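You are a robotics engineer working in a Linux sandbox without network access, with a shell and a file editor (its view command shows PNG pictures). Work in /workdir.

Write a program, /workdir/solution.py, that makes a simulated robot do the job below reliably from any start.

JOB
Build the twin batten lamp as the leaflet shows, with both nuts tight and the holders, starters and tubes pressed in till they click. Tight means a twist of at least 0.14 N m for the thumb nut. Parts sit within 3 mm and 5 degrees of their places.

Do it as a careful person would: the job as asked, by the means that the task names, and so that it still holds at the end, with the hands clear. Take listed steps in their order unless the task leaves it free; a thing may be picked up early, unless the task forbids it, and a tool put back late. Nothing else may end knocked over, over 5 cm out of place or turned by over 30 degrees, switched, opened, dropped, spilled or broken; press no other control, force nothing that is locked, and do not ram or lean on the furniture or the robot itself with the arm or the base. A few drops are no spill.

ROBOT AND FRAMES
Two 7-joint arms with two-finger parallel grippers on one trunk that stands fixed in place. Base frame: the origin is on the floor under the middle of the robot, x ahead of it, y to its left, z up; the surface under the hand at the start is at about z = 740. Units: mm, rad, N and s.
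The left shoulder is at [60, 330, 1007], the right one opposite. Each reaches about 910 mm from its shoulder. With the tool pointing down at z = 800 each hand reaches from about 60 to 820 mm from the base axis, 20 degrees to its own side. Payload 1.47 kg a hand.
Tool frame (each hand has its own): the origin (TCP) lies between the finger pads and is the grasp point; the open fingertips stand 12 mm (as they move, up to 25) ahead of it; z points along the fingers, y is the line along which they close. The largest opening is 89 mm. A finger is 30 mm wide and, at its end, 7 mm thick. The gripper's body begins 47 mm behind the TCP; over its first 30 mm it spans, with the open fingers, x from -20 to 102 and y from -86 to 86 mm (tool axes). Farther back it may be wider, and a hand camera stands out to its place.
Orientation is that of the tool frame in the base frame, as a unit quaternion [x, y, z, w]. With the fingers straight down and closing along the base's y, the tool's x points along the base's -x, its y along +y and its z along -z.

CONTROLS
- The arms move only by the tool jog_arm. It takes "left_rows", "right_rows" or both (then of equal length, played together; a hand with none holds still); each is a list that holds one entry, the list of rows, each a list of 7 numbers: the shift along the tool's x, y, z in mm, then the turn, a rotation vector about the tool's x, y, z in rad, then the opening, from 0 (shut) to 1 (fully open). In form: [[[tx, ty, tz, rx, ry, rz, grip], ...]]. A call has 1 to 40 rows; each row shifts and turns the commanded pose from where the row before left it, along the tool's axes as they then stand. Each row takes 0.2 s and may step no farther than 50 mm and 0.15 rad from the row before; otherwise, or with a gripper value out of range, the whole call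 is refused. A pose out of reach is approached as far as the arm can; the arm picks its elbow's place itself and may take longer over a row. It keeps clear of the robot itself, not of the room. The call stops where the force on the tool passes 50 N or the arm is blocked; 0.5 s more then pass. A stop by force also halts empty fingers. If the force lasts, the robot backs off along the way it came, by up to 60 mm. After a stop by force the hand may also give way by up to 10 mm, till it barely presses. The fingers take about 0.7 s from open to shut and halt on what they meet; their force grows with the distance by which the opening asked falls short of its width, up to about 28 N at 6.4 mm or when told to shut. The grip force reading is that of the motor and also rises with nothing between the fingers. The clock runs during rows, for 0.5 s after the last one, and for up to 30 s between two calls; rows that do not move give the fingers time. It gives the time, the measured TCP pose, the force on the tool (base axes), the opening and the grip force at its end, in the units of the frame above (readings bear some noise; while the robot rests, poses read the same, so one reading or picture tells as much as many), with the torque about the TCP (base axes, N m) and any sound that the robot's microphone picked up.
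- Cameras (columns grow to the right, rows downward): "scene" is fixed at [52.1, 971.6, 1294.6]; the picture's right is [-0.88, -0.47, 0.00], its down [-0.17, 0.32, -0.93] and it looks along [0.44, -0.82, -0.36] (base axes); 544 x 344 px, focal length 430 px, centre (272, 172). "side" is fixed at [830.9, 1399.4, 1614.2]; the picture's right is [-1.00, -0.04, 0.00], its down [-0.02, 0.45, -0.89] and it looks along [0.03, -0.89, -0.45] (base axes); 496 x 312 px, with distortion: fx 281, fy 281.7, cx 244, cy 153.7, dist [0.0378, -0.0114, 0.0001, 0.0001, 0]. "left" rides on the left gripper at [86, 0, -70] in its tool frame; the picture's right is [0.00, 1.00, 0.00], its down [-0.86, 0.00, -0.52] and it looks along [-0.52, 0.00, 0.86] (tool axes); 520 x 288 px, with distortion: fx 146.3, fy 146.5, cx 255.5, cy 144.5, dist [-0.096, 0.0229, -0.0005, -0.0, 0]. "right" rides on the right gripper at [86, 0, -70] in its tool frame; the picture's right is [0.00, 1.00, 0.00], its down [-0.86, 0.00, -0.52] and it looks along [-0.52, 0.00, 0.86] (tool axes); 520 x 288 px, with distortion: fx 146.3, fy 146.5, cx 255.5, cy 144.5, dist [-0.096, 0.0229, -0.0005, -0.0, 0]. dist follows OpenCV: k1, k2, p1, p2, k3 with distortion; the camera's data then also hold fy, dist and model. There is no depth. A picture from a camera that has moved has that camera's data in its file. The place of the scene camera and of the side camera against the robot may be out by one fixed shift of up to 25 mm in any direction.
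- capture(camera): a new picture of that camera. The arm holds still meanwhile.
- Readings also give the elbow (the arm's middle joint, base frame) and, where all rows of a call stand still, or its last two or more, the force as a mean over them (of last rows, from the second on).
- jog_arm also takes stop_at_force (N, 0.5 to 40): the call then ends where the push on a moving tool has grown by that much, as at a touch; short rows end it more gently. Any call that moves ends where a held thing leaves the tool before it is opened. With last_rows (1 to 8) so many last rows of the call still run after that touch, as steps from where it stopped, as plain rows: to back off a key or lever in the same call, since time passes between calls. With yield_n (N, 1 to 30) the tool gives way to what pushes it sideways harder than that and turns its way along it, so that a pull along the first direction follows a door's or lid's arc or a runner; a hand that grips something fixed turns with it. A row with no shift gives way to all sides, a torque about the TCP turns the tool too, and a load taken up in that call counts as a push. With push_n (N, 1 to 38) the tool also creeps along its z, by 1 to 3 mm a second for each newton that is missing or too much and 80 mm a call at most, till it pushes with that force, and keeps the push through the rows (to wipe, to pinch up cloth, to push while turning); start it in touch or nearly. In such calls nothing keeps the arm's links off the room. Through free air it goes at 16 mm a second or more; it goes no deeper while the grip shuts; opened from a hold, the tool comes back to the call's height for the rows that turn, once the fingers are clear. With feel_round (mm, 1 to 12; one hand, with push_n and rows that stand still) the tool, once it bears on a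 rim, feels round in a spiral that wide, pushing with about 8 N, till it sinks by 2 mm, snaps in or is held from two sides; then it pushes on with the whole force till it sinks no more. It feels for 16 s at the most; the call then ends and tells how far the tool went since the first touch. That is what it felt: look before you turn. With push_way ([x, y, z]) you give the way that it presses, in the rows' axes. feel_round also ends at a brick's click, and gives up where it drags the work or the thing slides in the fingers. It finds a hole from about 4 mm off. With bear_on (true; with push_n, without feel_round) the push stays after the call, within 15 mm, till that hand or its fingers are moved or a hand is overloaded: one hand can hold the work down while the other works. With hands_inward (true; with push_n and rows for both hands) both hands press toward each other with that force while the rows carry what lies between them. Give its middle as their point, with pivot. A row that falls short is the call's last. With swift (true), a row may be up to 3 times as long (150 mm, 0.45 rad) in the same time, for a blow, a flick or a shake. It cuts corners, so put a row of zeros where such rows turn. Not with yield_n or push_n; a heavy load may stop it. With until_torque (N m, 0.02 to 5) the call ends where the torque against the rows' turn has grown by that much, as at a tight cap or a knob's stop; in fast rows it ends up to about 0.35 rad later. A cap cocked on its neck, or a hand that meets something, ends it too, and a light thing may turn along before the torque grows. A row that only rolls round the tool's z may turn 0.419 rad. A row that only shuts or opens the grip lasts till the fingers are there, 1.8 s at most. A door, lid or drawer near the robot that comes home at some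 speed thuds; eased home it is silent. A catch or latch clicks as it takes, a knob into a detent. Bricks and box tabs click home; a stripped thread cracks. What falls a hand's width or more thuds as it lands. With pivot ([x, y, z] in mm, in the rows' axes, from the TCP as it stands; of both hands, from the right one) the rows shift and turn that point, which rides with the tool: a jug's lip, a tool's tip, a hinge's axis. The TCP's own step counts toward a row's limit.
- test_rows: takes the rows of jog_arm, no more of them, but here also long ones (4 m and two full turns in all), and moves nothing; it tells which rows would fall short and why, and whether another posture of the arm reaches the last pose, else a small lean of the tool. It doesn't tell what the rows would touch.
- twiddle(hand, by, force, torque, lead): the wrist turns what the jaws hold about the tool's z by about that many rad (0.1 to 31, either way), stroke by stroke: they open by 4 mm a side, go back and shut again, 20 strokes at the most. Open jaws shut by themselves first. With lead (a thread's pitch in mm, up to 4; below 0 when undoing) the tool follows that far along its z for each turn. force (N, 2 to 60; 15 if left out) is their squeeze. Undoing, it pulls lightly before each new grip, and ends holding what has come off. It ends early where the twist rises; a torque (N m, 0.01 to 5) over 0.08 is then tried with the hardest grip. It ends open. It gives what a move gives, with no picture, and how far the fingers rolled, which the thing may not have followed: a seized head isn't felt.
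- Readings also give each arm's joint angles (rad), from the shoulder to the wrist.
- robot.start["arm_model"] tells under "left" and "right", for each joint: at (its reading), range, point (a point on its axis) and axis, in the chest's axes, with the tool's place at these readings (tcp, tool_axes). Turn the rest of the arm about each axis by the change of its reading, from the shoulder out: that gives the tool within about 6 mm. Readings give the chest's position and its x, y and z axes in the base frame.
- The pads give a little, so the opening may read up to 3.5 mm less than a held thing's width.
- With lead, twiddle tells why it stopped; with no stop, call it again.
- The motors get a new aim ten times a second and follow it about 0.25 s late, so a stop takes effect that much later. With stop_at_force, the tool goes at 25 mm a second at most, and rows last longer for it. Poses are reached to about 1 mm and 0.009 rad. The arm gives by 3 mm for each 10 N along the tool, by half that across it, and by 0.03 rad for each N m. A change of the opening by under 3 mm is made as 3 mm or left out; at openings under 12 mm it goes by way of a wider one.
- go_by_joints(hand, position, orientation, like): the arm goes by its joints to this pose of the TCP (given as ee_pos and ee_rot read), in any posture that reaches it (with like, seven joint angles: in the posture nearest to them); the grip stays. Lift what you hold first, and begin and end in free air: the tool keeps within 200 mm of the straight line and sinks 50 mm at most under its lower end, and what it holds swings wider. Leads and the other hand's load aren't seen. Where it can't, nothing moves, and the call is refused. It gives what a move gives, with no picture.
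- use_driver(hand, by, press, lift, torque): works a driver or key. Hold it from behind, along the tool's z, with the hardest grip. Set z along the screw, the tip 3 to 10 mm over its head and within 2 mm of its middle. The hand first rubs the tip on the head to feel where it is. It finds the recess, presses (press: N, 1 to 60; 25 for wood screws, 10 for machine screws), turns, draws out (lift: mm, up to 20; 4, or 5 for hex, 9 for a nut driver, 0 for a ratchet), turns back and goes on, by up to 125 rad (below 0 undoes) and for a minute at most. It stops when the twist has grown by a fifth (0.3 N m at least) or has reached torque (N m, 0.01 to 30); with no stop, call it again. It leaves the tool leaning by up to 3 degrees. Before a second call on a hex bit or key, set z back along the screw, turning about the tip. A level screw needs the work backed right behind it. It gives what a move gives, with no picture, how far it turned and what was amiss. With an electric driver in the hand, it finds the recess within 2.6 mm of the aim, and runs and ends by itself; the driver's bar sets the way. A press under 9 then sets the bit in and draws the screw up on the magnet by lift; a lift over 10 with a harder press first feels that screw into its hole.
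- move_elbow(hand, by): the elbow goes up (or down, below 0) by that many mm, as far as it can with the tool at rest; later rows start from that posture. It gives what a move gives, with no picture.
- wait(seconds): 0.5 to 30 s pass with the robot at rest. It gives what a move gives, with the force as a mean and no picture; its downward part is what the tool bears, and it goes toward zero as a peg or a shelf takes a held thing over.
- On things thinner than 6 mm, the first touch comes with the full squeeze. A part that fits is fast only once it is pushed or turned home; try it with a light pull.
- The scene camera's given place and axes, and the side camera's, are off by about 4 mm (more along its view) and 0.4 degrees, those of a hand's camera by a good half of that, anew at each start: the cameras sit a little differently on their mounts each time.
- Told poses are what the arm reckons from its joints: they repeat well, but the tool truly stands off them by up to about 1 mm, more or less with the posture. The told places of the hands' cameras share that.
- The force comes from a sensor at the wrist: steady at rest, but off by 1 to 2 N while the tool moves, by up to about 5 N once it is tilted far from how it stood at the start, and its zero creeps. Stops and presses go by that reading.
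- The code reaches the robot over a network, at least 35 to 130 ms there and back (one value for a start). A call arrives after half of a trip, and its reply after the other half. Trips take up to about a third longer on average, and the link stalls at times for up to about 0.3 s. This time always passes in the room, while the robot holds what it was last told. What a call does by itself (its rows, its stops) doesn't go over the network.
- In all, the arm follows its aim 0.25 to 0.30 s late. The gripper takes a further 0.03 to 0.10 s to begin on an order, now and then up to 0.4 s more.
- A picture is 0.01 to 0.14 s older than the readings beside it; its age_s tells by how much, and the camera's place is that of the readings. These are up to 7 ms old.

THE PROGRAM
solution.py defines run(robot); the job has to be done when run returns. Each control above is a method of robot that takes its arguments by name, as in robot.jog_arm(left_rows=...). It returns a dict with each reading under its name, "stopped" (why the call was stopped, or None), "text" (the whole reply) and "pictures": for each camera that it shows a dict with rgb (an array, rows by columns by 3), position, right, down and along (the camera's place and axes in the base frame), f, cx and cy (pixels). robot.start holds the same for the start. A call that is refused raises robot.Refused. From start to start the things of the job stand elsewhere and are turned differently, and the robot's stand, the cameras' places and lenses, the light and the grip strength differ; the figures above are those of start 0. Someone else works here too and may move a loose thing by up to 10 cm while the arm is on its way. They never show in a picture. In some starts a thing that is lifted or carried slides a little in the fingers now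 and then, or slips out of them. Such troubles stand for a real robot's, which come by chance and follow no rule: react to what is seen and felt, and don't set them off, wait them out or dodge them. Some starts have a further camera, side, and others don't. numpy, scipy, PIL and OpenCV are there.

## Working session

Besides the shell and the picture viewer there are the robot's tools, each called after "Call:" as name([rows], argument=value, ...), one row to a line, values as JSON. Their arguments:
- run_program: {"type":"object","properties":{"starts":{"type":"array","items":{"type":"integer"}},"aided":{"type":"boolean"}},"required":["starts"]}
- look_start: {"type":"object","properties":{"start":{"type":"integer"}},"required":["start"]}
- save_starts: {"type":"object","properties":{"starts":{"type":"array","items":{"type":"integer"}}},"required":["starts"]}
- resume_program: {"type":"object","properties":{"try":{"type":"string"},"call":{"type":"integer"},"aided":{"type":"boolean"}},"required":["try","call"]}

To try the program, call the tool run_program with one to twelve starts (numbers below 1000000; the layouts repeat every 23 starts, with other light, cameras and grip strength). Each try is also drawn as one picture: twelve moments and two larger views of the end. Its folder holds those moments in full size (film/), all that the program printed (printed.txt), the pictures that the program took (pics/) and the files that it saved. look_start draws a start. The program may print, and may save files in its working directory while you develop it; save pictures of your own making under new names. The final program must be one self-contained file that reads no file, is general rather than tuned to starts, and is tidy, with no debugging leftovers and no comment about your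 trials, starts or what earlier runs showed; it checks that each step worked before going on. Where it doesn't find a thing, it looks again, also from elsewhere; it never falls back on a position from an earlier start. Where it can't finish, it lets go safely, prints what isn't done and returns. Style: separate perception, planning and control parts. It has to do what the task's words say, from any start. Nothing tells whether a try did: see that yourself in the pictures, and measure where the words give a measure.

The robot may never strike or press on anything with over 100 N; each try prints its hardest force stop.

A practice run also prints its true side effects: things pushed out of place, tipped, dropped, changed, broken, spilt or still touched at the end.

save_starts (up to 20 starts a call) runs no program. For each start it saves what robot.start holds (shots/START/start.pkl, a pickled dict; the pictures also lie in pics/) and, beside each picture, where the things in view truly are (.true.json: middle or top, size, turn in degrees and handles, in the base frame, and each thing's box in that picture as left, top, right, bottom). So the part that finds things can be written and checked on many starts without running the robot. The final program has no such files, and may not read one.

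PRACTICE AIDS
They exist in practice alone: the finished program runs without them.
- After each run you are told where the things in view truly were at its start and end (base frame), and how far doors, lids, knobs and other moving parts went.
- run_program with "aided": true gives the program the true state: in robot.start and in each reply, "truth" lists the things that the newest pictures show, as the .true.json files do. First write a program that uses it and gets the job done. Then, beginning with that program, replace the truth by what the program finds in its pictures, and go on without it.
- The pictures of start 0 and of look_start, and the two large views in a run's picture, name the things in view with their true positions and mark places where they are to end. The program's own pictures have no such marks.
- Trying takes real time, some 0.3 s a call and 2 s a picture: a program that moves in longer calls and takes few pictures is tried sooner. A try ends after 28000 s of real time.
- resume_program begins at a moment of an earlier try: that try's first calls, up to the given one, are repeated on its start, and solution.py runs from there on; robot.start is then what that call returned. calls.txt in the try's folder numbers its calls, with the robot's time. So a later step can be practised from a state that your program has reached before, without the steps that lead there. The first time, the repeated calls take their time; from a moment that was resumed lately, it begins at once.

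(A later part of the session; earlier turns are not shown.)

```bash
cd /workdir && cat src/f_paths.py src/h_arm.py src/i_cell.py
```

```text
# ======================================================================================
# Planning: clearance, postures and paths
# ======================================================================================

COLUMN_ROOM = 120.0    # how far the hand stays from the axis of the column on which its arm stands
PATH_ROOM = 20.0       # how far arm, hand and load stay from all else on their way


def clearance(poses, points, radii, boxes, enough=30.0):
    """For each pose, the least gap between balls that ride on it and the boxes."""
    centre = (points.min(axis=0) + points.max(axis=0)) / 2
    bound = np.max(np.linalg.norm(points - centre, axis=1) + radii)
    centres = poses[:, :3, :3] @ centre + poses[:, :3, 3]
    gaps = np.full(len(poses), enough)
    for box in boxes:
        near = box.distance(centres) - bound < gaps
        if near.any():
            placed = points @ poses[near, :3, :3].transpose(0, 2, 1) + poses[near, None, :3, 3]
            gaps[near] = np.minimum(gaps[near], (box.distance(placed) - radii).min(axis=1))
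    return gaps


def arm_clearance(model, joints, boxes):
    centres, radii = model.balls(joints)
    return np.min([(box.distance(centres) - radii).min(axis=-1) for box in boxes], axis=0)


def best_posture(model, target, boxes, near, pull=0.3):
    """The most comfortable clear posture for a tool pose, and its cost; None, inf if none."""
    joints = model.postures(target, 0.2)
    joints = joints[(np.abs(joints[:, 0]) < 2.2) & (np.abs(joints[:, 2]) < 2.4)]
    hand, hand_radii = hand_balls(60.0)
    hand = apply(target, hand)
    if not len(joints) or np.min(np.linalg.norm((hand - model.shoulder)[:, :2], axis=1) - hand_radii) < COLUMN_ROOM:
        return None, np.inf
    centres, radii = model.balls(joints)
    own = np.linalg.norm(centres[:, :4, None] - hand, axis=-1) - radii[:4, None] - hand_radii
    room = arm_clearance(model, joints, boxes)
    slack = np.minimum(joints - model.range[:, 0], model.range[:, 1] - joints)
    cost = (8 * np.sum(np.maximum(0.6 - slack, 0) ** 2, axis=1) + 6 * np.maximum(1.3 - joints[:, 3], 0) ** 2
            + np.maximum(model.shoulder[2] + 170 - centres[:, 0, 2], 0) / 150
            + np.maximum(80 - room, 0) / 40 + 0.08 * joints[:, 4] ** 2
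            + pull * np.linalg.norm((joints - near) * [1, 1, 1, 1, 0.7, 0.7, 0.5], axis=1))
    cost[(room < 25) | (own.min(axis=(1, 2)) < 0)] = np.inf
    best = np.argmin(cost)
    return (joints[best] if np.isfinite(cost[best]) else None), cost[best]


def reaches(arm, target, boxes):
    return best_posture(arm.model, target, boxes, arm.joints)[0] is not None


def travel_room(model, joints, boxes, load):
    """For each set of joint angles, the least gap of the arm and of the balls (load) that ride on its tool."""
    return np.minimum(clearance(model.forward(joints), *load, boxes), arm_clearance(model, joints, boxes))


def lifted_clear(model, joints, boxes, load):
    """Joint angles that lift the tool till it is well clear of the boxes, or None."""
    for _ in range(12):
        clear = travel_room(model, joints[None], boxes, load)[0] > PATH_ROOM
        joints = model.nudged(joints, 20 * (Z - 0.4 * X))
        if clear and travel_room(model, joints[None], boxes, load)[0] > PATH_ROOM:
            return joints
    return None


def plan_path(model, start, end, boxes, load, depth=5):
    """Joint way points after start up to end, or None. Only near its ends does a path come close to things."""
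    joints = np.linspace(start, end, int(np.abs(end - start).max() / 0.015) + 3)
    gaps = travel_room(model, joints, boxes, load)
    from_ends = np.abs(joints[:, None] - joints[[0, -1]]).max(axis=2)
    lack = np.minimum(PATH_ROOM, (gaps[[0, -1]] - 2 + 60 * from_ends).min(axis=1)) - gaps
    tips = model.forward(joints)[:, :3, 3]
    swing = np.linalg.norm(tips - np.linspace(tips[0], tips[-1], len(tips)), axis=1)
    if lack.max() > 0:
        via = lifted_clear(model, joints[np.argmax(lack)], boxes, load)
    elif swing.max() > 130 or tips[:, 2].min() < tips[[0, -1], 2].min() - 35:
        via = joints[len(joints) // 2]
    else:
        return [end]
    first = depth and via is not None and plan_path(model, start, via, boxes, load, depth - 1)
    second = first and plan_path(model, via, end, boxes, load, depth - 1)
    return first + second if second else None


def plan_look(arm, point, height, boxes, yaws, lean=-0.2, sweep=0 * Y):
    """A tool pose with the camera that high over the point, or as near to there as the arm gets.

    The fingers have room there to open and shut, and to move by sweep (in the tool's axes) and back.
    """
    inward = unit((arm.model.shoulder - point) * [1, 1, 0])
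    sideways = np.array([pose(by) for by in np.linspace(-sweep, sweep, 5)])
    fingers = patch((-15, 15), (-55, 55), (tip_ahead(18), tip_ahead(18)))[::2]
    for back, up in ((0, 0), (0, 15), (30, 15), (0, 35), (30, 35), (60, 35), (100, 40), (150, 50), (220, 60)):
        options = []
        for yaw in yaws:
            axes = pointing_down(yaw, lean)
            target = pose(point + (height + up) * Z + back * inward - axes @ arm.camera.mount[:3, 3], axes)
            if (clearance(target @ sideways, *hand_balls(OPEN), boxes).min() > 25
                    and clearance(target @ sideways, fingers, 0.0, boxes).min() > 7):
                options.append((best_posture(arm.model, target @ sideways[0], boxes, arm.joints)[1], target))
        cost, target = min(options, key=lambda option: option[0], default=(np.inf, None))
        if np.isfinite(cost):
            return target
    return None


# ======================================================================================
# Control: one arm
# ======================================================================================

TOUCH = 4.0    # N at which a move ends as a touch


class Setback(Exception):
    """A step did not work out; it may be tried again."""


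def note(text):
    print(text, flush=True)


class Link:
    """The robot, with its latest readings and a count of the catches that it has heard take."""

    def __init__(self, robot):
        self.robot, self.reading, self.clicks = robot, robot.start, 0

    def call(self, name, **arguments):
        try:
            reply = getattr(self.robot, name)(**arguments)
        except self.robot.Refused as refusal:
            raise Setback(f"{name} was refused: {refusal}") from refusal
        self.clicks += reply["text"].count("snap") - reply["text"].count("pop")
        if name != "capture":
            self.reading = reply
        return reply


class Arm:
    """Moves one arm and keeps track of the pose that it is aiming for."""

    def __init__(self, link, name):
        start = link.reading
        self.link, self.name, self.offset, self.tare = link, name, np.zeros(3), np.zeros(3)
        self.model = Kinematics(start["arm_model"][name],
                                pose(start["chest position"], np.transpose(start["chest axes"])))
        self.aim, self.grip = self.pose, self.opening
        self.camera = Camera(start["pictures"][name], self.pose)

    def read(self, key):
        return np.array(self.link.reading[f"{self.name}_{key}"], float)

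    @property
    def pose(self):
        return pose(self.read("ee_pos") + self.offset, Rotation.from_quat(self.read("ee_rot")).as_matrix())

    @property
    def joints(self):
        return self.read("joint angles")

    @property
    def opening(self):
        return float(np.clip(self.read("opening"), 0, OPEN))

    @property
    def holds(self):
        return self.grip == 0 and self.opening > 2

    @property
    def force(self):
        return self.read("wrist_force") - self.tare

    def boxes(self):
        """The arm and its hand as obstacles for the other arm."""
        links = [Box(pose(centre), np.full(3, -radius), np.full(3, radius))
                 for centre, radius in zip(*self.model.balls(self.joints))]
        return links + [Box(self.pose, (-60, -90, -190), (120, 90, 25))]

    def look(self):
        picture = self.link.call("capture", camera=self.name)["pictures"][self.name]
        return View(picture["rgb"], self.camera, self.pose, self.opening)

    def jog(self, steps, **options):
        rows = [[*map(float, step), self.grip / OPEN] for step in steps]
        return self.link.call("jog_arm", **{f"{self.name}_rows": [rows]}, **options)["stopped"]

    def set_opening(self, width):
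        self.grip = float(np.clip(width, 0, OPEN))
        self.jog([np.zeros(6)])

    def move(self, target, step=25.0, force=None):
        """Goes straight to a pose by that many mm a row; tells whether it got there unstopped."""
        start, six = self.aim, untwist(inverse(self.aim) @ target)
        count = int(np.clip(np.ceil(max(np.linalg.norm(six[:3]) / step, np.linalg.norm(six[3:]) / 0.1)), 1, 40))
        steps = [np.r_[Rotation.from_rotvec(-six[3:] * i / count).apply(six[:3]), six[3:]] / count
                 for i in range(count)]
        stopped = self.jog(steps, **({"stop_at_force": force} if force else {}))
        self.aim = target
        if stopped:
            way = unit(target[:3, 3] - start[:3, 3])
            self.aim = shifted(target, way * (way @ (self.pose[:3, 3] - target[:3, 3])))
            distance, angle = gap_between(self.aim, self.pose)
            if distance > 3 or angle > 0.03:
                self.aim = self.pose
            if "left the tool" in stopped:
                raise Setback(f"the {self.name} hand lost its part")
        return not stopped

    def shift(self, by, step=25.0, force=None):
        return self.move(shifted(self.aim, by), step, force)

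    def lower(self, depth, step=1.2):
        """Sinks from free air by that much at most, till it touches; tells whether it did."""
        self.tare = self.read("wrist_force")
        return not self.shift(-depth * Z, step, TOUCH)

    def press(self, most, clicks):
        """Pushes down, harder by steps, up to that force or count of clicks, and eases off again.

        The arm bends as it pushes, so each step also takes out the tilt and the sideways force.
        """
        axes, upright = self.aim[:3, :3], self.pose[:3, :3]
        worst = np.zeros(3)
        for _ in range(20):
            lacking = most - self.force[2]
            worst = np.maximum(worst, (self.force[2], np.linalg.norm(self.force[:2]), 1000 * gap_between(pose(axes=upright), self.pose)[1]))
            if lacking < 1.5 or self.link.clicks >= clicks:
                break
            step = 0.22 * self.force * (1, 1, 0) - np.clip(lacking / 2.2, 1, 3) * Z
            if not self.move(pose(self.aim[:3, 3] + step, upright @ self.pose[:3, :3].T @ self.aim[:3, :3]), 1.5):
                break
        log("force", worst)
        relief = 1 - min(TOUCH / max(self.force[2], 1), 1)
        self.move(pose(self.aim[:3, 3] + relief * (self.pose - self.aim)[:3, 3], axes), step=4)

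    def swing(self, target, joints, halvings=3):
        """Goes to a pose by the joints, ending in the given posture; by halves if that is refused."""
        try:
            reading = self.link.call("go_by_joints", hand=self.name, like=joints.tolist(),
                                     position=(target[:3, 3] - self.offset).tolist(),
                                     orientation=Rotation.from_matrix(target[:3, :3]).as_quat().tolist())
        except Setback:
            if halvings and np.abs(joints - self.joints).max() > 0.5:
                half = (joints + self.joints) / 2
                self.swing(self.model.forward(half), half, halvings - 1)
                self.swing(target, joints, halvings - 1)
            elif not self.move(target, force=15) or gap_between(self.pose, target)[0] > 10:
                self.aim = self.pose
                raise
            return
        self.aim = self.pose if reading["stopped"] else target
        if reading["stopped"]:
            raise Setback(f"the {self.name} arm was stopped: {reading['stopped']}")

    def travel(self, target, boxes, onward=None, carried=()):
        """Goes to a pose on a path that keeps hand, arm and carried points off the boxes.

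        It ends in a posture that also suits the onward pose.
        """
        joints, _ = best_posture(self.model, target if onward is None else onward, boxes, self.joints)
        if joints is not None and onward is not None:
            joints, _ = best_posture(self.model, target, boxes, joints, pull=5)
        if joints is None:
            raise Setback(f"a pose is out of the {self.name} arm's reach")
        centres, radii = hand_balls(self.opening)
        points = np.vstack([centres, finger_points(self.opening)[::3], np.reshape(carried, (-1, 3))])
        load = points, np.pad(radii, (0, len(points) - len(radii)))
        path = plan_path(self.model, self.joints, joints, boxes, load)
        if not path:
            raise Setback(f"the {self.name} arm has no clear path")
        for via in path[:-1]:
            self.swing(self.model.forward(via), via)
        self.swing(target, joints)


# ======================================================================================
# Control: both arms looking over the bench
# ======================================================================================

BENCH = np.array([600.0, 0.0, 740.0])    # about the middle of the surface before the robot


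class Workcell:
    """The two arms, of which one works at a time, and what they have seen."""

    def __init__(self, robot):
        self.link = Link(robot)
        self.arms = {name: Arm(self.link, name) for name in HANDS}
        self.scene, self.surveys = None, 0

    def boxes(self, arm, held=None):
        """What that arm has to keep off; all near the bench, as long as that is not known."""
        unknown = [Box(pose(BENCH), (-2000, -2000, -500), (2000, 2000, 90)),
                   Box(pose(BENCH), (160, -2000, -500), (2000, 2000, 280))]
        bench = self.scene.without(held).boxes() if self.scene else unknown
        return bench + self.arms[OTHER[arm.name]].boxes()

    def park(self, arm):
        target = pose((300, SIDE[arm.name] * 500, 980), pointing_down(0, -0.2))
        if gap_between(arm.pose, target)[0] > 20:
            arm.travel(target, self.boxes(arm))

    def free(self, arm):
        """Sets down whatever the hand still holds, and lifts the hand clear."""
        if arm.grip == 0:
            arm.set_opening(0)
        if arm.holds:
            arm.lower(arm.pose[2, 3] - BENCH[2], step=4)
            arm.set_opening(arm.opening + RELEASE)
        if arm.pose[2, 3] < BENCH[2] + 110:
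            arm.shift((BENCH[2] + 120 - arm.pose[2, 3]) * Z, force=15)

    def engage(self, arm):
        self.park(self.arms[OTHER[arm.name]])
        return arm

    def arm_near(self, point):
        return self.arms["left" if point[1] > 0 else "right"]

    def look_from(self, arm, target):
        arm.travel(target, self.boxes(arm))
        if arm.grip < OPEN:
            arm.set_opening(OPEN)
        return arm.look()

    def look_down(self, arm, point, height, yaws=(0.0,), lean=-0.2):
        """A view from that high over a point."""
        self.engage(arm)
        target = plan_look(arm, point, height, self.boxes(arm), yaws, lean)
        if target is None:
            raise Setback(f"the {arm.name} arm cannot look at {np.round(point)}")
        return self.look_from(arm, target)

    def find_tray(self):
        for name, x, y, height in (("left", 0, 50, 430), ("right", -40, -100, 400), ("left", -60, 250, 380),
                                   ("right", -100, 0, 330)):
            view = self.look_down(self.arms[name], BENCH + (x, y, 0), height)
            tray, score = find_tray(view, BENCH[2] - TABLE_TOP)
            if score > 0.6:
                return tray
        raise Setback("the tray is not to be seen")

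    def calibrate(self):
        """Finds the tray, and trims each hand's camera, and the arms to each other, on it."""
        tray = self.find_tray()
        self.scene = Scene(tray, tray)
        found = {}
        for name, arm in self.arms.items():
            views = [self.look_down(arm, apply(tray, (x, SIDE[name] * y, 0)), height, [SIDE[name] * yaw], lean)
                     for x, y, height, yaw, lean in ((-15, -60, 190, -1.6, 0.3), (-80, 60, 180, 0, -1.1),
                                                     (-15, 110, 200, 1.6, -0.2))]
            found[name] = calibrate(arm.camera, views, tray)
        tray = found["left"] @ twist(untwist(inverse(found["left"]) @ found["right"]) / 2)
        for name, arm in self.arms.items():
            arm.offset = arm.offset + tray[:3, 3] - found[name][:3, 3]
            arm.aim = arm.pose
        self.scene = Scene(tray, tray)

    def tray_in(self, view, held=()):
        """The tray's pose as one view from close by shows it."""
        covers = [part.cover for part in (*self.scene.fitted, *self.scene.loose, *held)]
        tray, score = fit(TRAY, [view], self.scene.tray, (2, 2, 0.5, 1e-5, 1e-5, 0.01), (5, 3, 2), covers)
        log("tray", round(score, 2), untwist(inverse(self.scene.tray) @ tray)[[0, 1, 2, 5]])
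        if score < 0.55:
            raise Setback("the tray is not where it was")
        return tray

    def overview(self, spots, height):
        """Views from over these spots of the board; those of each survey are from a little elsewhere."""
        nudge = turn(Z, 2.4 * self.surveys) @ X * (35 if self.surveys > 1 else 0)
        points = apply(self.scene.board, [(x, y, 0) for x, y in spots]) + nudge
        return [self.look_down(self.arms["right" if y < 0 else "left"], point, height)
                for (_, y), point in zip(spots, points)]

    def survey(self):
        """Looks over the whole bench and finds the loose parts; those that lack are sought on the tray."""
        scene, kinds = self.scene, (TUBE, DRIVER, NUT, STARTER, HOLDER)
        self.surveys += 1
        tag("survey")
        views = self.overview(((110, -300), (-110, -300), (-110, 0), (110, 0), (110, 300), (-110, 300)), 260)
        tray, score = follow_tray(views[3], views, scene)
        log("follow", round(score, 2), untwist(inverse(scene.tray) @ tray)[[0, 1, 5]] * [1, 1, 172])
        if score > 0.6 and np.dot(gap_between(scene.tray, tray), (1, SLOT_Y)) > 2.5:
            scene.move_to(tray)
        known, scene.loose = scene.loose, []
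        for kind in filter(scene.missing, kinds):
            self.gather(spot_parts(kind, views, scene, False), known, views)
        views = any(map(scene.missing, kinds)) and self.overview(((30, -115), (30, 0), (30, 115)), 200)
        for kind in filter(scene.missing, kinds):
            unseen = [part for part in known if part.kind is kind and part not in scene.loose]
            self.gather(unseen + spot_parts(kind, views, scene, True), known, views)

    def gather(self, guesses, known, views):
        """Adds the parts that the likeliest guesses stand for, till none of their kind is missing."""
        scene, misses = self.scene, 0
        for guess in guesses:
            if not scene.missing(guess.kind) or misses > min(3 + self.surveys, 12):
                break
            part = self.confirm(guess, known, views)
            if part and not any(np.linalg.norm(part.middle - other.middle) < 12 for other in scene.loose):
                scene.loose.append(part)
            else:
                misses += 1

    def confirm(self, guess, known, views):
        """The part that a guess stands for: a known one that has not moved, or else one seen from close by."""
        for part in known:
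            if part.kind is guess.kind and np.linalg.norm(part.middle - guess.middle) < 20:
                if fit(part.kind.shape, views, part.pose, (0.3,) * 3 + (0.005,) * 3, (2,))[1] > 0.6:
                    return part
        return guess if self.inspect(guess, self.arm_near(guess.middle)) else None

    def close_views(self, arm, part):
        """Two views of a part's place from close by; none if the arm does not get there."""
        self.engage(arm)
        height = 190 if part.kind in (TUBE, DRIVER) else 140 + max(self.scene.board[2, 3] - 4 - part.middle[2], 0)
        yaws, sweep = rad(np.arange(-180, 180, 60)), 25 * Y
        if part.kind is STARTER and not part.seat:    # its ends show how it is spun
            yaws, sweep = angle_about(Z, X, part.pose[:3, 2]) + rad([-115, -90, -65, 65, 90, 115]), 85 * Y
        if part.kind is TUBE:    # with both ends in the picture, from either side
            yaws, sweep = angle_about(Z, X, part.pose[:3, 1]) + rad([-100, -90, -80, 80, 90, 100]), 25 * X
        above = plan_look(arm, part.middle, height, self.boxes(arm), yaws, sweep=sweep)
        if above is None:
            return []
        first = self.look_from(arm, above @ pose(-sweep))
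        arm.move(above @ pose(sweep))
        return [first, arm.look()]

    def inspect(self, part, arm):
        """Measures a loose part's pose; tells whether it is there."""
        views = self.close_views(arm, part)
        for on_tray in sorted({self.scene.over_tray(part.middle, margin) for margin in (-15, 20)}) if views else []:
            place, score = locate(part, views, self.scene, on_tray)
            log(f"{part.kind.name} near {np.round(part.middle)} seen with score {score:.2f}", on_tray)
            if score > (0.42 if part.kind.vivid else 0.55):
                part.pose = place
                return True
        return False

    def check(self, part):
        """Looks whether a part stands in its seat; if neither hand sees it there, it counts as loose again."""
        covers = [other.cover for other in self.scene.fitted if other is not part]
        for arm in sorted(self.arms.values(), key=lambda arm: np.linalg.norm(arm.pose[:3, 3] - part.middle)):
            tag("check", part.kind.name, part.pose)
            views = self.close_views(arm, part)
            score = seated_score(part, views, covers) if views else 0.0
            log("check", round(score, 2), dev_truth(part))
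            if score > (0.25 if part.fast else 0.36):
                return
        self.scene.count_as_loose(part)
        raise Setback(f"the {part.kind.name} is not in its seat")
```

```bash
cd /workdir && cat src/d2_find.py src/g_transfers.py
```

```text
# ======================================================================================
# Perception: finding the tray and the parts
# ======================================================================================


def ranked(results):
    """Pairs of a pose and its score, the best first."""
    return sorted(results, key=lambda result: -result[1])


def level_grid(centre, half, cell):
    """A square grid of points at the centre's height; rows go along x, columns along y."""
    line = np.arange(-half, half + 1, cell)
    return centre + line[:, None, None] * X + line[None, :, None] * Y


def laid_flat(view, image, grid):
    """The image as it falls on a grid of points; zero where the camera does not see them."""
    pixels = np.float32(view.pixels(grid.reshape(-1, 3)).reshape(*grid.shape[:2], 2))
    return cv2.remap(np.float32(image), pixels[..., 0], pixels[..., 1], cv2.INTER_LINEAR)


def find_tray(view, height):
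    """The tray's pose and the share of its outline that is borne out: white, edged by the mat."""
    cell, grid = 4, level_grid(np.r_[view.eye[:2, 3], height], 560, 4)
    r, g, b = view.rgb.transpose(2, 0, 1) + 8
    white = (b > 0.8 * r) & (r > 0.82 * g) & (g > 0.55 * np.percentile(g, 95))
    white, mat = laid_flat(view, white, grid), laid_flat(view, (r < 0.85 * g) & ~white, grid)
    guesses = []
    for yaw in rad(np.arange(-88, 92, 4)):
        x, y, _ = np.abs(level_grid(np.zeros(3), 220, cell) @ turn(Z, yaw)).transpose(2, 0, 1)
        inside, ring = (x < 64) & (y < 172), (x < 100) & (y < 208) & ((x > 72) | (y > 180))
        score = sum(cv2.filter2D(image, -1, np.float32(mask / mask.sum()), borderType=cv2.BORDER_CONSTANT)
                    for image, mask in ((white, inside), (mat, ring)))
        guesses.append((pose(grid[np.unravel_index(score.argmax(), score.shape)], turn(Z, yaw)), score.max()))
    return ranked(fit(TRAY, [view], guess, (30, 30, 20, 1e-5, 1e-5, 0.2), (8, 6, 4, 3, 2))
                  for guess, _ in ranked(guesses)[:3])[0]


def follow_tray(above, views, scene):
    """The tray's present pose and how well the views bear it out; one of them is from above it."""
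    covers, found = [part.cover for part in scene.fitted], find_tray(above, scene.tray[2, 3])[0]
    return ranked(fit(TRAY, views, guess, (10, 10, 1e-3, 1e-5, 1e-5, 0.1), covers=covers)
                  for guess in (scene.tray, shifted(found, (scene.tray - found)[2, 3] * Z)))[0]


def colour_map(kind, views, grid, covers, on_tray):
    """For each grid point, from -1 to 1, whether the views show the kind's colour there."""
    total, weights = np.zeros((2, *grid.shape[:2]), np.float32)
    coarse = grid[::2, ::2]
    for view in views:
        sight = (coarse - view.eye[:3, 3]).reshape(-1, 3)
        weight = ramp(-unit(sight)[:, 2], 0.45, 1.0) ** 4
        weight[weight > 0] *= view.shows(view.eye[:3, 3] + 2 * sight[weight > 0], covers)
        weight = cv2.resize(np.float32(weight.reshape(coarse.shape[:2])), grid.shape[1::-1])
        total += weight * (2 * laid_flat(view, view.likeness(kind.colour, on_tray), grid) - 1)
        weights += weight
    return (total - 0.001) / (weights + 0.003)


def stencil(kind, place, cell):
    """Weights that are positive under a part and negative round it."""
    half = int((kind.length / 2 + 12) / cell)
    inside = np.zeros((2 * half + 1, 2 * half + 1), np.uint8)
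    for solid in kind.shape.bulk:
        corners = np.int32(16 * (apply(place, solid.corners)[:, 1::-1] / cell + half))
        cv2.fillConvexPoly(inside, cv2.convexHull(corners), 1, shift=4)
    ring = (ndimage.distance_transform_edt(inside == 0) <= 5 / cell) & (inside == 0)
    return np.float32(0.55 * inside / inside.sum() - 0.45 * ring / ring.sum())


def stances(kind):
    """The ups and yaws in which a part can rest; a round one that stands on end has no yaw."""
    yaws = rad(np.arange(0, 180, 3) if kind is TUBE else np.arange(0, 360, 15))
    return [(up, yaw) for up in kind.ups for yaw in yaws if yaw == 0 or kind.spin is None or abs(up @ kind.spin) < 0.9]


def guess_poses(kind, views, scene, centre, half, cell, covers, on_tray):
    """Resting poses that the colours round the centre suggest, the likeliest first."""
    grid = level_grid(centre, half, cell)
    grid[..., 2] = ndimage.uniform_filter(scene.ground(grid), int(30 / cell))
    colours = colour_map(kind, views, grid + 12 * Z, covers, on_tray)
    guesses = []
    for up, yaw in stances(kind):
        score = cv2.filter2D(colours, -1, stencil(kind, kind.resting(up, yaw, np.zeros(3)), cell))
        peaks = (score >= cv2.dilate(score, np.ones((9, 9)))) & (score > 0.2)
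        for at in sorted(zip(*np.nonzero(peaks)), key=lambda at: -score[at])[:10]:
            guesses.append((kind.resting(up, yaw, grid[at]), score[at]))
    return [place for place, _ in ranked(guesses)]


def distinct(kind, places, distance, angle):
    """Drops each pose that lies that near to an earlier one."""
    kept = []
    for place in places:
        middle = apply(place, kind.middle)
        if not any(np.linalg.norm(middle - apply(other, kind.middle)) < distance
                   and gap_between(place, other)[1] <= angle for other in kept):
            kept.append(place)
    return kept


def spot_parts(kind, views, scene, on_tray):
    """Parts of this kind that the views suggest, on the tray or else round it; the likeliest first."""
    guesses = guess_poses(kind, views, scene, scene.board[:3, 3], 360 if on_tray else 630, 3,
                          scene.covers(on_tray), on_tray)
    parts = [Part(kind, place) for place in distinct(kind, guesses, 22, np.pi)]
    if kind is TUBE:    # one that falls between the holders comes to rest in them
        parts = [Part(kind, scene.tray @ pose(seat)) for seat in scene.free_seats(kind) if on_tray] + parts
    return [part for part in parts if (scene.over_tray if on_tray else scene.on_bench)(part.middle)]


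def colour_share(colour, views, points, covers, on_tray):
    """The share of the points that show in that colour, where no known thing can lend it to them."""
    shares = np.concatenate([sample(view.likeness(colour, on_tray), view.pixels(points)[None])
                             [0, view.shows(2 * points - view.eye[:3, 3], covers)] for view in views])
    return shares.sum() / max(len(shares), 0.8 * len(points))


def supported(kind, place, boxes):
    """Whether a part in that pose lies on other things, and not within them."""
    sunk = np.min([box.distance(apply(place, kind.shape.core) + 4 * Z) for box in boxes], axis=0) < -1
    return sunk.mean() < 0.2 and min(box.distance(apply(place, kind.shape.skin)).min() for box in boxes) < 9


def tipped(kind, place):
    """The poses that a part takes if one of its ends or sides comes to lie on something."""
    level = kind.level_frame(place[2, :3])
    axes = [] if kind is TUBE else [X, Y] if kind.spin is None else [X]
    return [place @ level @ pose(4 * Z, turn(axis, angle)) @ inverse(level)
            for axis in axes for angle in rad([-40, -20, -7, 7, 20, 40])]


def lookalikes(kind, views, place):
    """The poses that a part's outline hardly tells from the given one, since only its pins differ."""
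    if kind is STARTER:
        return [end @ pose(axes=turn(Z, spin)) for end in (place, place @ pose((0, 0, 34), turn(Y, np.pi)))
                for spin in rad(np.arange(0, 180, 30))]
    if kind is TUBE:
        slides, pins = np.arange(-36, 37, 2), np.r_[-156:-146, 147:157]
        points = apply(place, np.outer(slides[:, None] + pins, Y))
        brass = sum(sample(view.likeness("brass"), view.pixels(points)[None]) for view in views)
        return [place @ pose(slides[np.argmax(brass.reshape(len(slides), -1).sum(axis=1))] * Y)]
    return []


def settled(kind, views, place, scene, **manner):
    """Makes a part rest on the level surface on which it is seen to lie nearly."""
    up, ground = place[2, :3], scene.ground(apply(place, kind.shape.corners))
    side = max([*kind.sides(up), *kind.ups], key=lambda side: side @ up)
    if np.ptp(ground) > 0 or angle_between(side, up) * kind.length > 6.5:
        return place
    place = place @ pose(kind.middle) @ twist(np.r_[0, 0, 0, np.cross(side, up)]) @ pose(-kind.middle)
    place, _ = fit(kind.shape, views, place, (3, 3, 3, 1e-4, 0.2 if kind is STARTER else 1e-4, 0.1), (3, 2, 2),
                   about=kind.level_frame(side), **manner)
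    gap = np.min(apply(place, kind.shape.corners)[:, 2] - ground)
    sight = apply(place, kind.middle) - np.mean([view.eye[:3, 3] for view in views], axis=0)
    return shifted(place, -0.8 * gap * sight / sight[2]) if -7.5 < gap < 4.5 else place


def locate(part, views, scene, on_tray, within=30):
    """The pose in which the views show a part near its last known place, and how well they bear it out."""
    kind, rest = part.kind, scene.without(part)
    covers, boxes = rest.covers(on_tray), rest.boxes()
    manner = {"covers": covers, "any_contrast": on_tray}

    def refined(guess):
        about = pose(kind.middle)
        place, _ = fit(kind.shape, views, guess, (6, 6, 6, 0.1, 0.1, 0.1), (6, 4, 3), about=about, **manner)
        return fit(kind.shape, views, place, (4, 4, 4, 0.2, 0.2, 0.2), (3, 3, 2, 2), about=about, **manner)

    def sound(place):
        points = apply(place, kind.shape.core)
        return supported(kind, place, boxes) and colour_share(kind.colour, views, points, covers, on_tray) > 0.5

    guesses = guess_poses(kind, views, scene, part.middle, within + kind.length / 2 + 10, 1.5, covers, on_tray)
    guesses = [guess for guess in guesses if np.linalg.norm((apply(guess, kind.middle) - part.middle)[:2]) < within]
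    fits = ranked(map(refined, distinct(kind, [part.pose] + guesses[:150], 6, 0.5)[:12]))
    for count in (3, 1):
        for place in distinct(kind, [place for place, score in fits if score > 0.15], 3, 0.2)[:count]:
            fits = ranked([*fits, *map(refined, tipped(kind, place))])
    best = next((result for result in fits if sound(result[0])), None)
    if best is None:
        return None, 0.0
    place, score = ranked([best, *map(refined, lookalikes(kind, views, best[0]))])[0]
    return settled(kind, views, place, scene, **manner), score


def gauge(kind, view, hold):
    """The tool's pose in the frame of the part that it holds over the tray, and how well that is seen."""
    guess = view.tool @ inverse(hold)
    pads = pose(apply(hold, 18 * Z), axes_from(guess[2, :3], hold[:3, 1]))
    spread = (2, 0.5, 0.6, 0.012, 0.025, 1.0 if kind is STARTER else 0.04)
    spins = np.arange(-6, 6) * np.pi / 12 if kind is STARTER else [0]
    fits = []
    for slide, tilt, spin in itertools.product((0, -5, 5), (0, -0.1, 0.1, -0.22, 0.22), spins):
        moved = pads @ pose(slide * X, turn(Y, tilt)) @ inverse(pads) @ pose(axes=turn(Z, spin))
        place, score = fit(kind.shape, [view], guess @ moved, spread, (3, 3, 2, 2), any_contrast=True,
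                           about=pose(axes=turn(Z, -spin)) @ pads)
        fits.append((place, score - 0.01 * abs(slide) - 0.4 * abs(tilt)))
    place, score = ranked(fits)[0]
    return inverse(place) @ view.tool, score


def glimpse(part, view, scene):
    """A loose part's pose as the hand sees it on coming at it, and how well the view bears that out."""
    level = pose(part.kind.middle, part.pose[:3, :3].T)
    for any_contrast in (False, True):
        place, score = fit(part.kind.shape, [view], part.pose, (1.5, 1.5, 0.2, 0.01, 0.01, 0.03), (4, 3, 2),
                           scene.without(part).covers(), any_contrast, level)
        if score > 0.45:
            break
    return place, score


def seated_score(part, views, covers):
    """How well the views bear out that a part stands in its seat."""
    return fit(part.kind.shape, views, part.pose, (1.5, 1.5, 3, 0.02, 0.02, 0.02), (4, 3, 2, 2), covers, True)[1]


# ======================================================================================
# Planning: how to take a part and where to put it
# ======================================================================================

APPROACH = 45.0     # from how far the fingers come at a part
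RELEASE = 9.0       # by how much they open to let go
AMPLE_ROOM = 1.5    # the gap that they keep from other things
SCANT_ROOM = 0.4    # and the gap that has to do where a part lies in a tight spot


@dataclass(eq=False)
class Grasp:
    hold: np.ndarray    # the tool's pose in the part's frame
    width: float
    opening: float
    cost: float


@dataclass(eq=False)
class Transfer:
    arm: object
    part: Part
    grasp: Grasp
    goal: np.ndarray    # the part's pose in the tray's frame
    seat: tuple         # None if the part is only laid down anew
    cost: float


def hand_room(tools, opening, boxes):
    """For each tool pose, the least gap between the hand and the boxes."""
    return np.minimum(clearance(tools, finger_points(opening), 0.0, boxes, 9.0),
                      clearance(tools, *hand_balls(opening), boxes, 6.0) + 3.0)


def placing_room(tools, width, boxes):
    """The least gaps while the hand holds a part of that width, and as it lets go."""
    return np.minimum(hand_room(tools, width, boxes), hand_room(tools, width + RELEASE, boxes))


def grasp_axes(part, pinch):
    """Tool axes, in the part's frame, that come from above with a fairly level closing line."""
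    up, spin = part.pose[2, :3], part.kind.spin
    lines = [pinch.axis, -pinch.axis]
    if spin is not None:
        level = unit(np.cross(spin, up) + 1e-6 * pinch.axis)
        lines = turn(spin, rad(np.arange(0, 360, 7.5 if part.kind is STARTER else 15))) @ level
    leans = np.arange(-20, 21, 10) if part.kind is TUBE or pinch.width > 30 else np.arange(-54, 55, 6)
    return np.reshape([axes_from(turn(line, lean) @ (line * (line @ up) - up), line)
                       for line in lines if abs(line @ up) < 0.62 for lean in rad(leans)], (-1, 3, 3))


def failures_near(tools, failed):
    """For each tool pose, how many grasps much like it have failed."""
    return sum((np.linalg.norm(tools[:, :3, 3] - tool[:3, 3], axis=1) < 20)
               & (np.sum(tools[:, :3, :3] * tool[:3, :3], axis=(1, 2)) > 2.95) for tool in failed)


def plan_grasps(part, pinches, scene, least_room):
    """The ways in which the fingers get round a part where it lies."""
    boxes, grasps = scene.without(part).boxes(), []
    steps = np.array(list(itertools.product(np.arange(-12, 13, 4), [0], [-3, -1, 0.5, 2, 3.5, 5, 7, 10])))
    for pinch in pinches:
        centre, axes = pinch.spots.mean(axis=0), grasp_axes(part, pinch)
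        spots = ((pinch.spots - centre) @ axes)[:, None] - steps[:, None]
        share = np.mean((np.abs(spots[..., 0]) < 14.5) & (spots[..., 2] < 0), axis=-1)
        way, step = np.nonzero(share >= pinch.share)
        holds = np.tile(np.eye(4), (len(way), 1, 1))
        holds[:, :3, :3] = axes[way]
        holds[:, :3, 3] = centre + dot(axes[way], (steps[step] - tip_ahead(pinch.width) * Z)[:, None])
        tools = part.pose @ holds
        room, failures = hand_room(tools, pinch.width, boxes), failures_near(tools, scene.failed)
        wanted = (room >= least_room) & (failures < 2)
        wanted &= clearance(tools, *hand_balls(pinch.width), part.boxes(), 1.0) > 0
        cost = (2.5 * (1 - share[way, step]) + 0.015 * np.abs(steps[step, 0]) + 0.15 * np.maximum(3.5 - room, 0)
                + np.abs(tools[:, 2, 1]) + 1 + tools[:, 2, 2] + pinch.cost + 0.3 * failures)
        found = []
        for play, penalty in ((9, 0.0), (5.5, 0.3), (3, 0.9)):
            fits, opening = wanted.copy(), pinch.width + 2 * play
            for back in (0, 15, APPROACH):
                fits[fits] = hand_room(tools[fits] @ pose(-back * Z), opening, boxes) >= least_room
            found += [(way[i], cost[i] + penalty, i, opening) for i in np.flatnonzero(fits)]
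            wanted &= ~fits
        for _, group in itertools.groupby(sorted(found), key=lambda entry: entry[0]):
            grasps += [Grasp(holds[i], pinch.width, opening, total) for _, total, i, opening in list(group)[:4]]
    return grasps


def seat_goals(kind, seats):
    """All poses in which a part sits rightly in one of the seats."""
    yaws = np.arange(0, 360, 15 if kind is NUT else 180)
    spins = np.arange(0, 360, 15) if kind is TUBE else [0]
    return [(seat, pose(seat, turn(Z, rad(yaw)) @ turn(Y, rad(spin))))
            for seat in seats for yaw in yaws for spin in spins]


def plan_transfer(arms, part, grasps, goals, scene):
    """The best way to take a part to one of the goals without letting go of it, or None."""
    boxes, options, postures = scene.without(part).boxes(), [], {}

    def posture_cost(arm, tool, back):
        key = (arm.name, *np.round(tool[:3, 3] / 10), *np.round(tool[:3, 1:3].ravel() * 15))
        if key not in postures:
            postures[key] = best_posture(arm.model, tool, boxes, arm.joints, pull=0)[1]
            if np.isfinite(postures[key]) and not reaches(arm, shifted(tool, back), boxes):
                postures[key] = np.inf
        return postures[key]

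    for width in {grasp.width for grasp in grasps}:
        group = [grasp for grasp in grasps if grasp.width == width]
        holds = np.array([grasp.hold for grasp in group])
        for seat, goal in goals:
            tools = scene.tray @ goal @ holds
            tilt = np.arccos(np.clip(-tools[:, 2, 2], -1, 1))
            usable = (tilt < rad(78)) & (np.abs(tools[:, 2, 1]) < 0.4)
            cost = 0.5 * tilt ** 2
            if seat and part.kind not in (DRIVER, TUBE):    # the camera has to look down on the seat
                usable &= tools[:, 2, 0] > 0
                cost = 3 * (tilt - rad(63)) ** 2
            room = np.zeros(len(tools))
            room[usable] = placing_room(tools[usable], width, boxes)
            cost += np.interp(room, (1, 5, 9), (1.4 if seat else 0.64, 0.32, 0))
            options += [(group[i].cost + cost[i], group[i], seat, goal, tools[i])
                        for i in np.flatnonzero(room > (2.5 if seat else 1.0))]
    best = None
    for cost, grasp, seat, goal, tool in sorted(options, key=lambda option: option[0]):
        if best and (cost >= best.cost or len(postures) > 250):
            break
        taken = part.pose @ grasp.hold
        for arm in arms:
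            total = cost + posture_cost(arm, taken, -APPROACH * taken[:3, 2])
            if total < (best.cost if best else np.inf):
                total += posture_cost(arm, tool, APPROACH * Z)
            if total < (best.cost if best else np.inf):
                best = Transfer(arm, part, grasp, goal, seat, total)
    return best


def plan_fitting(arms, part, scene, least_room):
    """How to take a part straight to a free seat, or None."""
    pinches = [pinch for pinch in part.kind.pinches if pinch.axis[2] == 0]
    grasps = plan_grasps(part, pinches, scene, least_room)
    return plan_transfer(arms, part, grasps, seat_goals(part.kind, scene.free_seats(part.kind)), scene)


def free_spots(part, scene):
    """Level spots with room round them where a part can be laid down, the handiest first."""
    spots = apply(scene.board, list(itertools.product((-250, -190, -40, 30, 100, 160), range(-360, 361, 60), [0])))
    spots[:, 2] = scene.ground(spots)
    radius = min(part.kind.length / 2, 70)
    level = np.all(scene.ground(spots[:, None] + circle(radius + 30, 0)) == spots[:, 2:], axis=1)
    room = np.min([box.distance(spots) for box in scene.without(part).things()], axis=0) - radius
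    cost = (0.3 * np.abs(spots[:, 1] - scene.tray[1, 3]) + 0.2 * np.linalg.norm(spots - part.middle, axis=1)
            + 0.6 * np.abs(spots[:, 0] - 480) + 4 * np.maximum(70 - room, 0))
    usable = level & (room > 35)
    return spots[usable][np.argsort(cost[usable])]


def lies_free(part, scene):
    """Whether a part is on one level all along, and clear of other things."""
    points = apply(part.pose, part.kind.shape.skin)
    return np.ptp(scene.ground(points)) == 0 and min(box.distance(points).min() for box in scene.things()) > 15


def lying_sides(part):
    """The sides that can be up when a part is laid down: about the same as now, unless it stands."""
    kind, up = part.kind, part.pose[2, :3]
    sides = kind.sides(up, (0, -15, 15, -30, 30)) if kind is STARTER else np.unique(kind.sides(up), axis=0)
    return [side for side in sides if side @ up > 0.7] or sides


def plan_relaying(arms, part, scene, least_room):
    """How to lay a part down so that it can be taken to a free seat from there, or None."""
    grasps = plan_grasps(part, part.kind.pinches, scene, least_room)
    rest, options = scene.without(part), []
    for spot in free_spots(part, scene)[:8] if grasps else []:
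        for side, yaw in itertools.product(lying_sides(part), rad(np.arange(0, 360, 45))):
            lying = Part(part.kind, part.kind.resting(side, yaw, spot))
            goals = [(None, inverse(scene.tray) @ lying.pose)] if lies_free(lying, rest) else []
            there = plan_transfer(arms, part, grasps, goals, scene)
            onward = there and plan_fitting(arms, lying, rest, AMPLE_ROOM)
            if onward:
                options.append((there.cost + 2 * onward.cost, there))
        if options:
            return min(options, key=lambda option: option[0])[1]
    return None


def plan_clearing(arms, part, scene):
    """How to lay aside a loose neighbour that keeps the fingers from a part, or None."""
    for other in scene.loose:
        near = other is not part and min(box.distance(part.middle) for box in other.boxes()) < 60
        if near and plan_grasps(part, part.kind.pinches, scene.without(other), SCANT_ROOM):
            for least_room in (AMPLE_ROOM, SCANT_ROOM):
                if transfer := plan_relaying(arms, other, scene, least_room):
                    return transfer
    return None


def plan_next(arms, parts, scene):
    """The next transfer: for a part that lies on the tray, if any; straight to a seat, if that can be done."""
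    for over_tray, least_room in itertools.product((True, False), (AMPLE_ROOM, SCANT_ROOM)):
        group = [part for part in parts if scene.over_tray(part.middle) == over_tray]
        for planner in (plan_fitting, plan_relaying):
            options = [planner(arms, part, scene, least_room) for part in group]
            if any(options):
                return min(filter(None, options), key=lambda transfer: transfer.cost)
    return next(filter(None, (plan_clearing(arms, part, scene) for part in parts)), None)


def plan_from_above(arms, point, opening, boxes, roll_room=0.0):
    """The arm and the upright tool pose that put the fingertips at a point; None if there is none."""
    options = []
    for arm, yaw in itertools.product(arms, rad(np.arange(0, 360, 15))):
        tool = pose(point + tip_ahead(opening) * Z, pointing_down(yaw))
        joints, cost = best_posture(arm.model, tool, boxes, arm.joints, pull=0.1)
        if joints is not None and clearance(tool[None], *hand_balls(opening), boxes)[0] > 3:
            options.append((cost + roll_room * abs(joints[6] - arm.model.range[6].mean()), arm, tool))
    return min(options, key=lambda option: option[0])[1:] if options else None


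def plan_probe(misses, play):
    """Where a seat most likely is, given the spots at which a part with that much play has missed it."""
    spots = np.array(list(itertools.product(np.arange(-4, 4.1, 0.2), np.arange(-4, 4.1, 0.2), [0])))
    odds = (1 + dot(spots, spots) / 2) ** -2
    for miss in misses:
        odds *= 1 - 0.9 * np.exp(-(np.linalg.norm(spots - miss, axis=1) / (1.6 * play)) ** 4)
    return spots[np.argmax(odds)]
```

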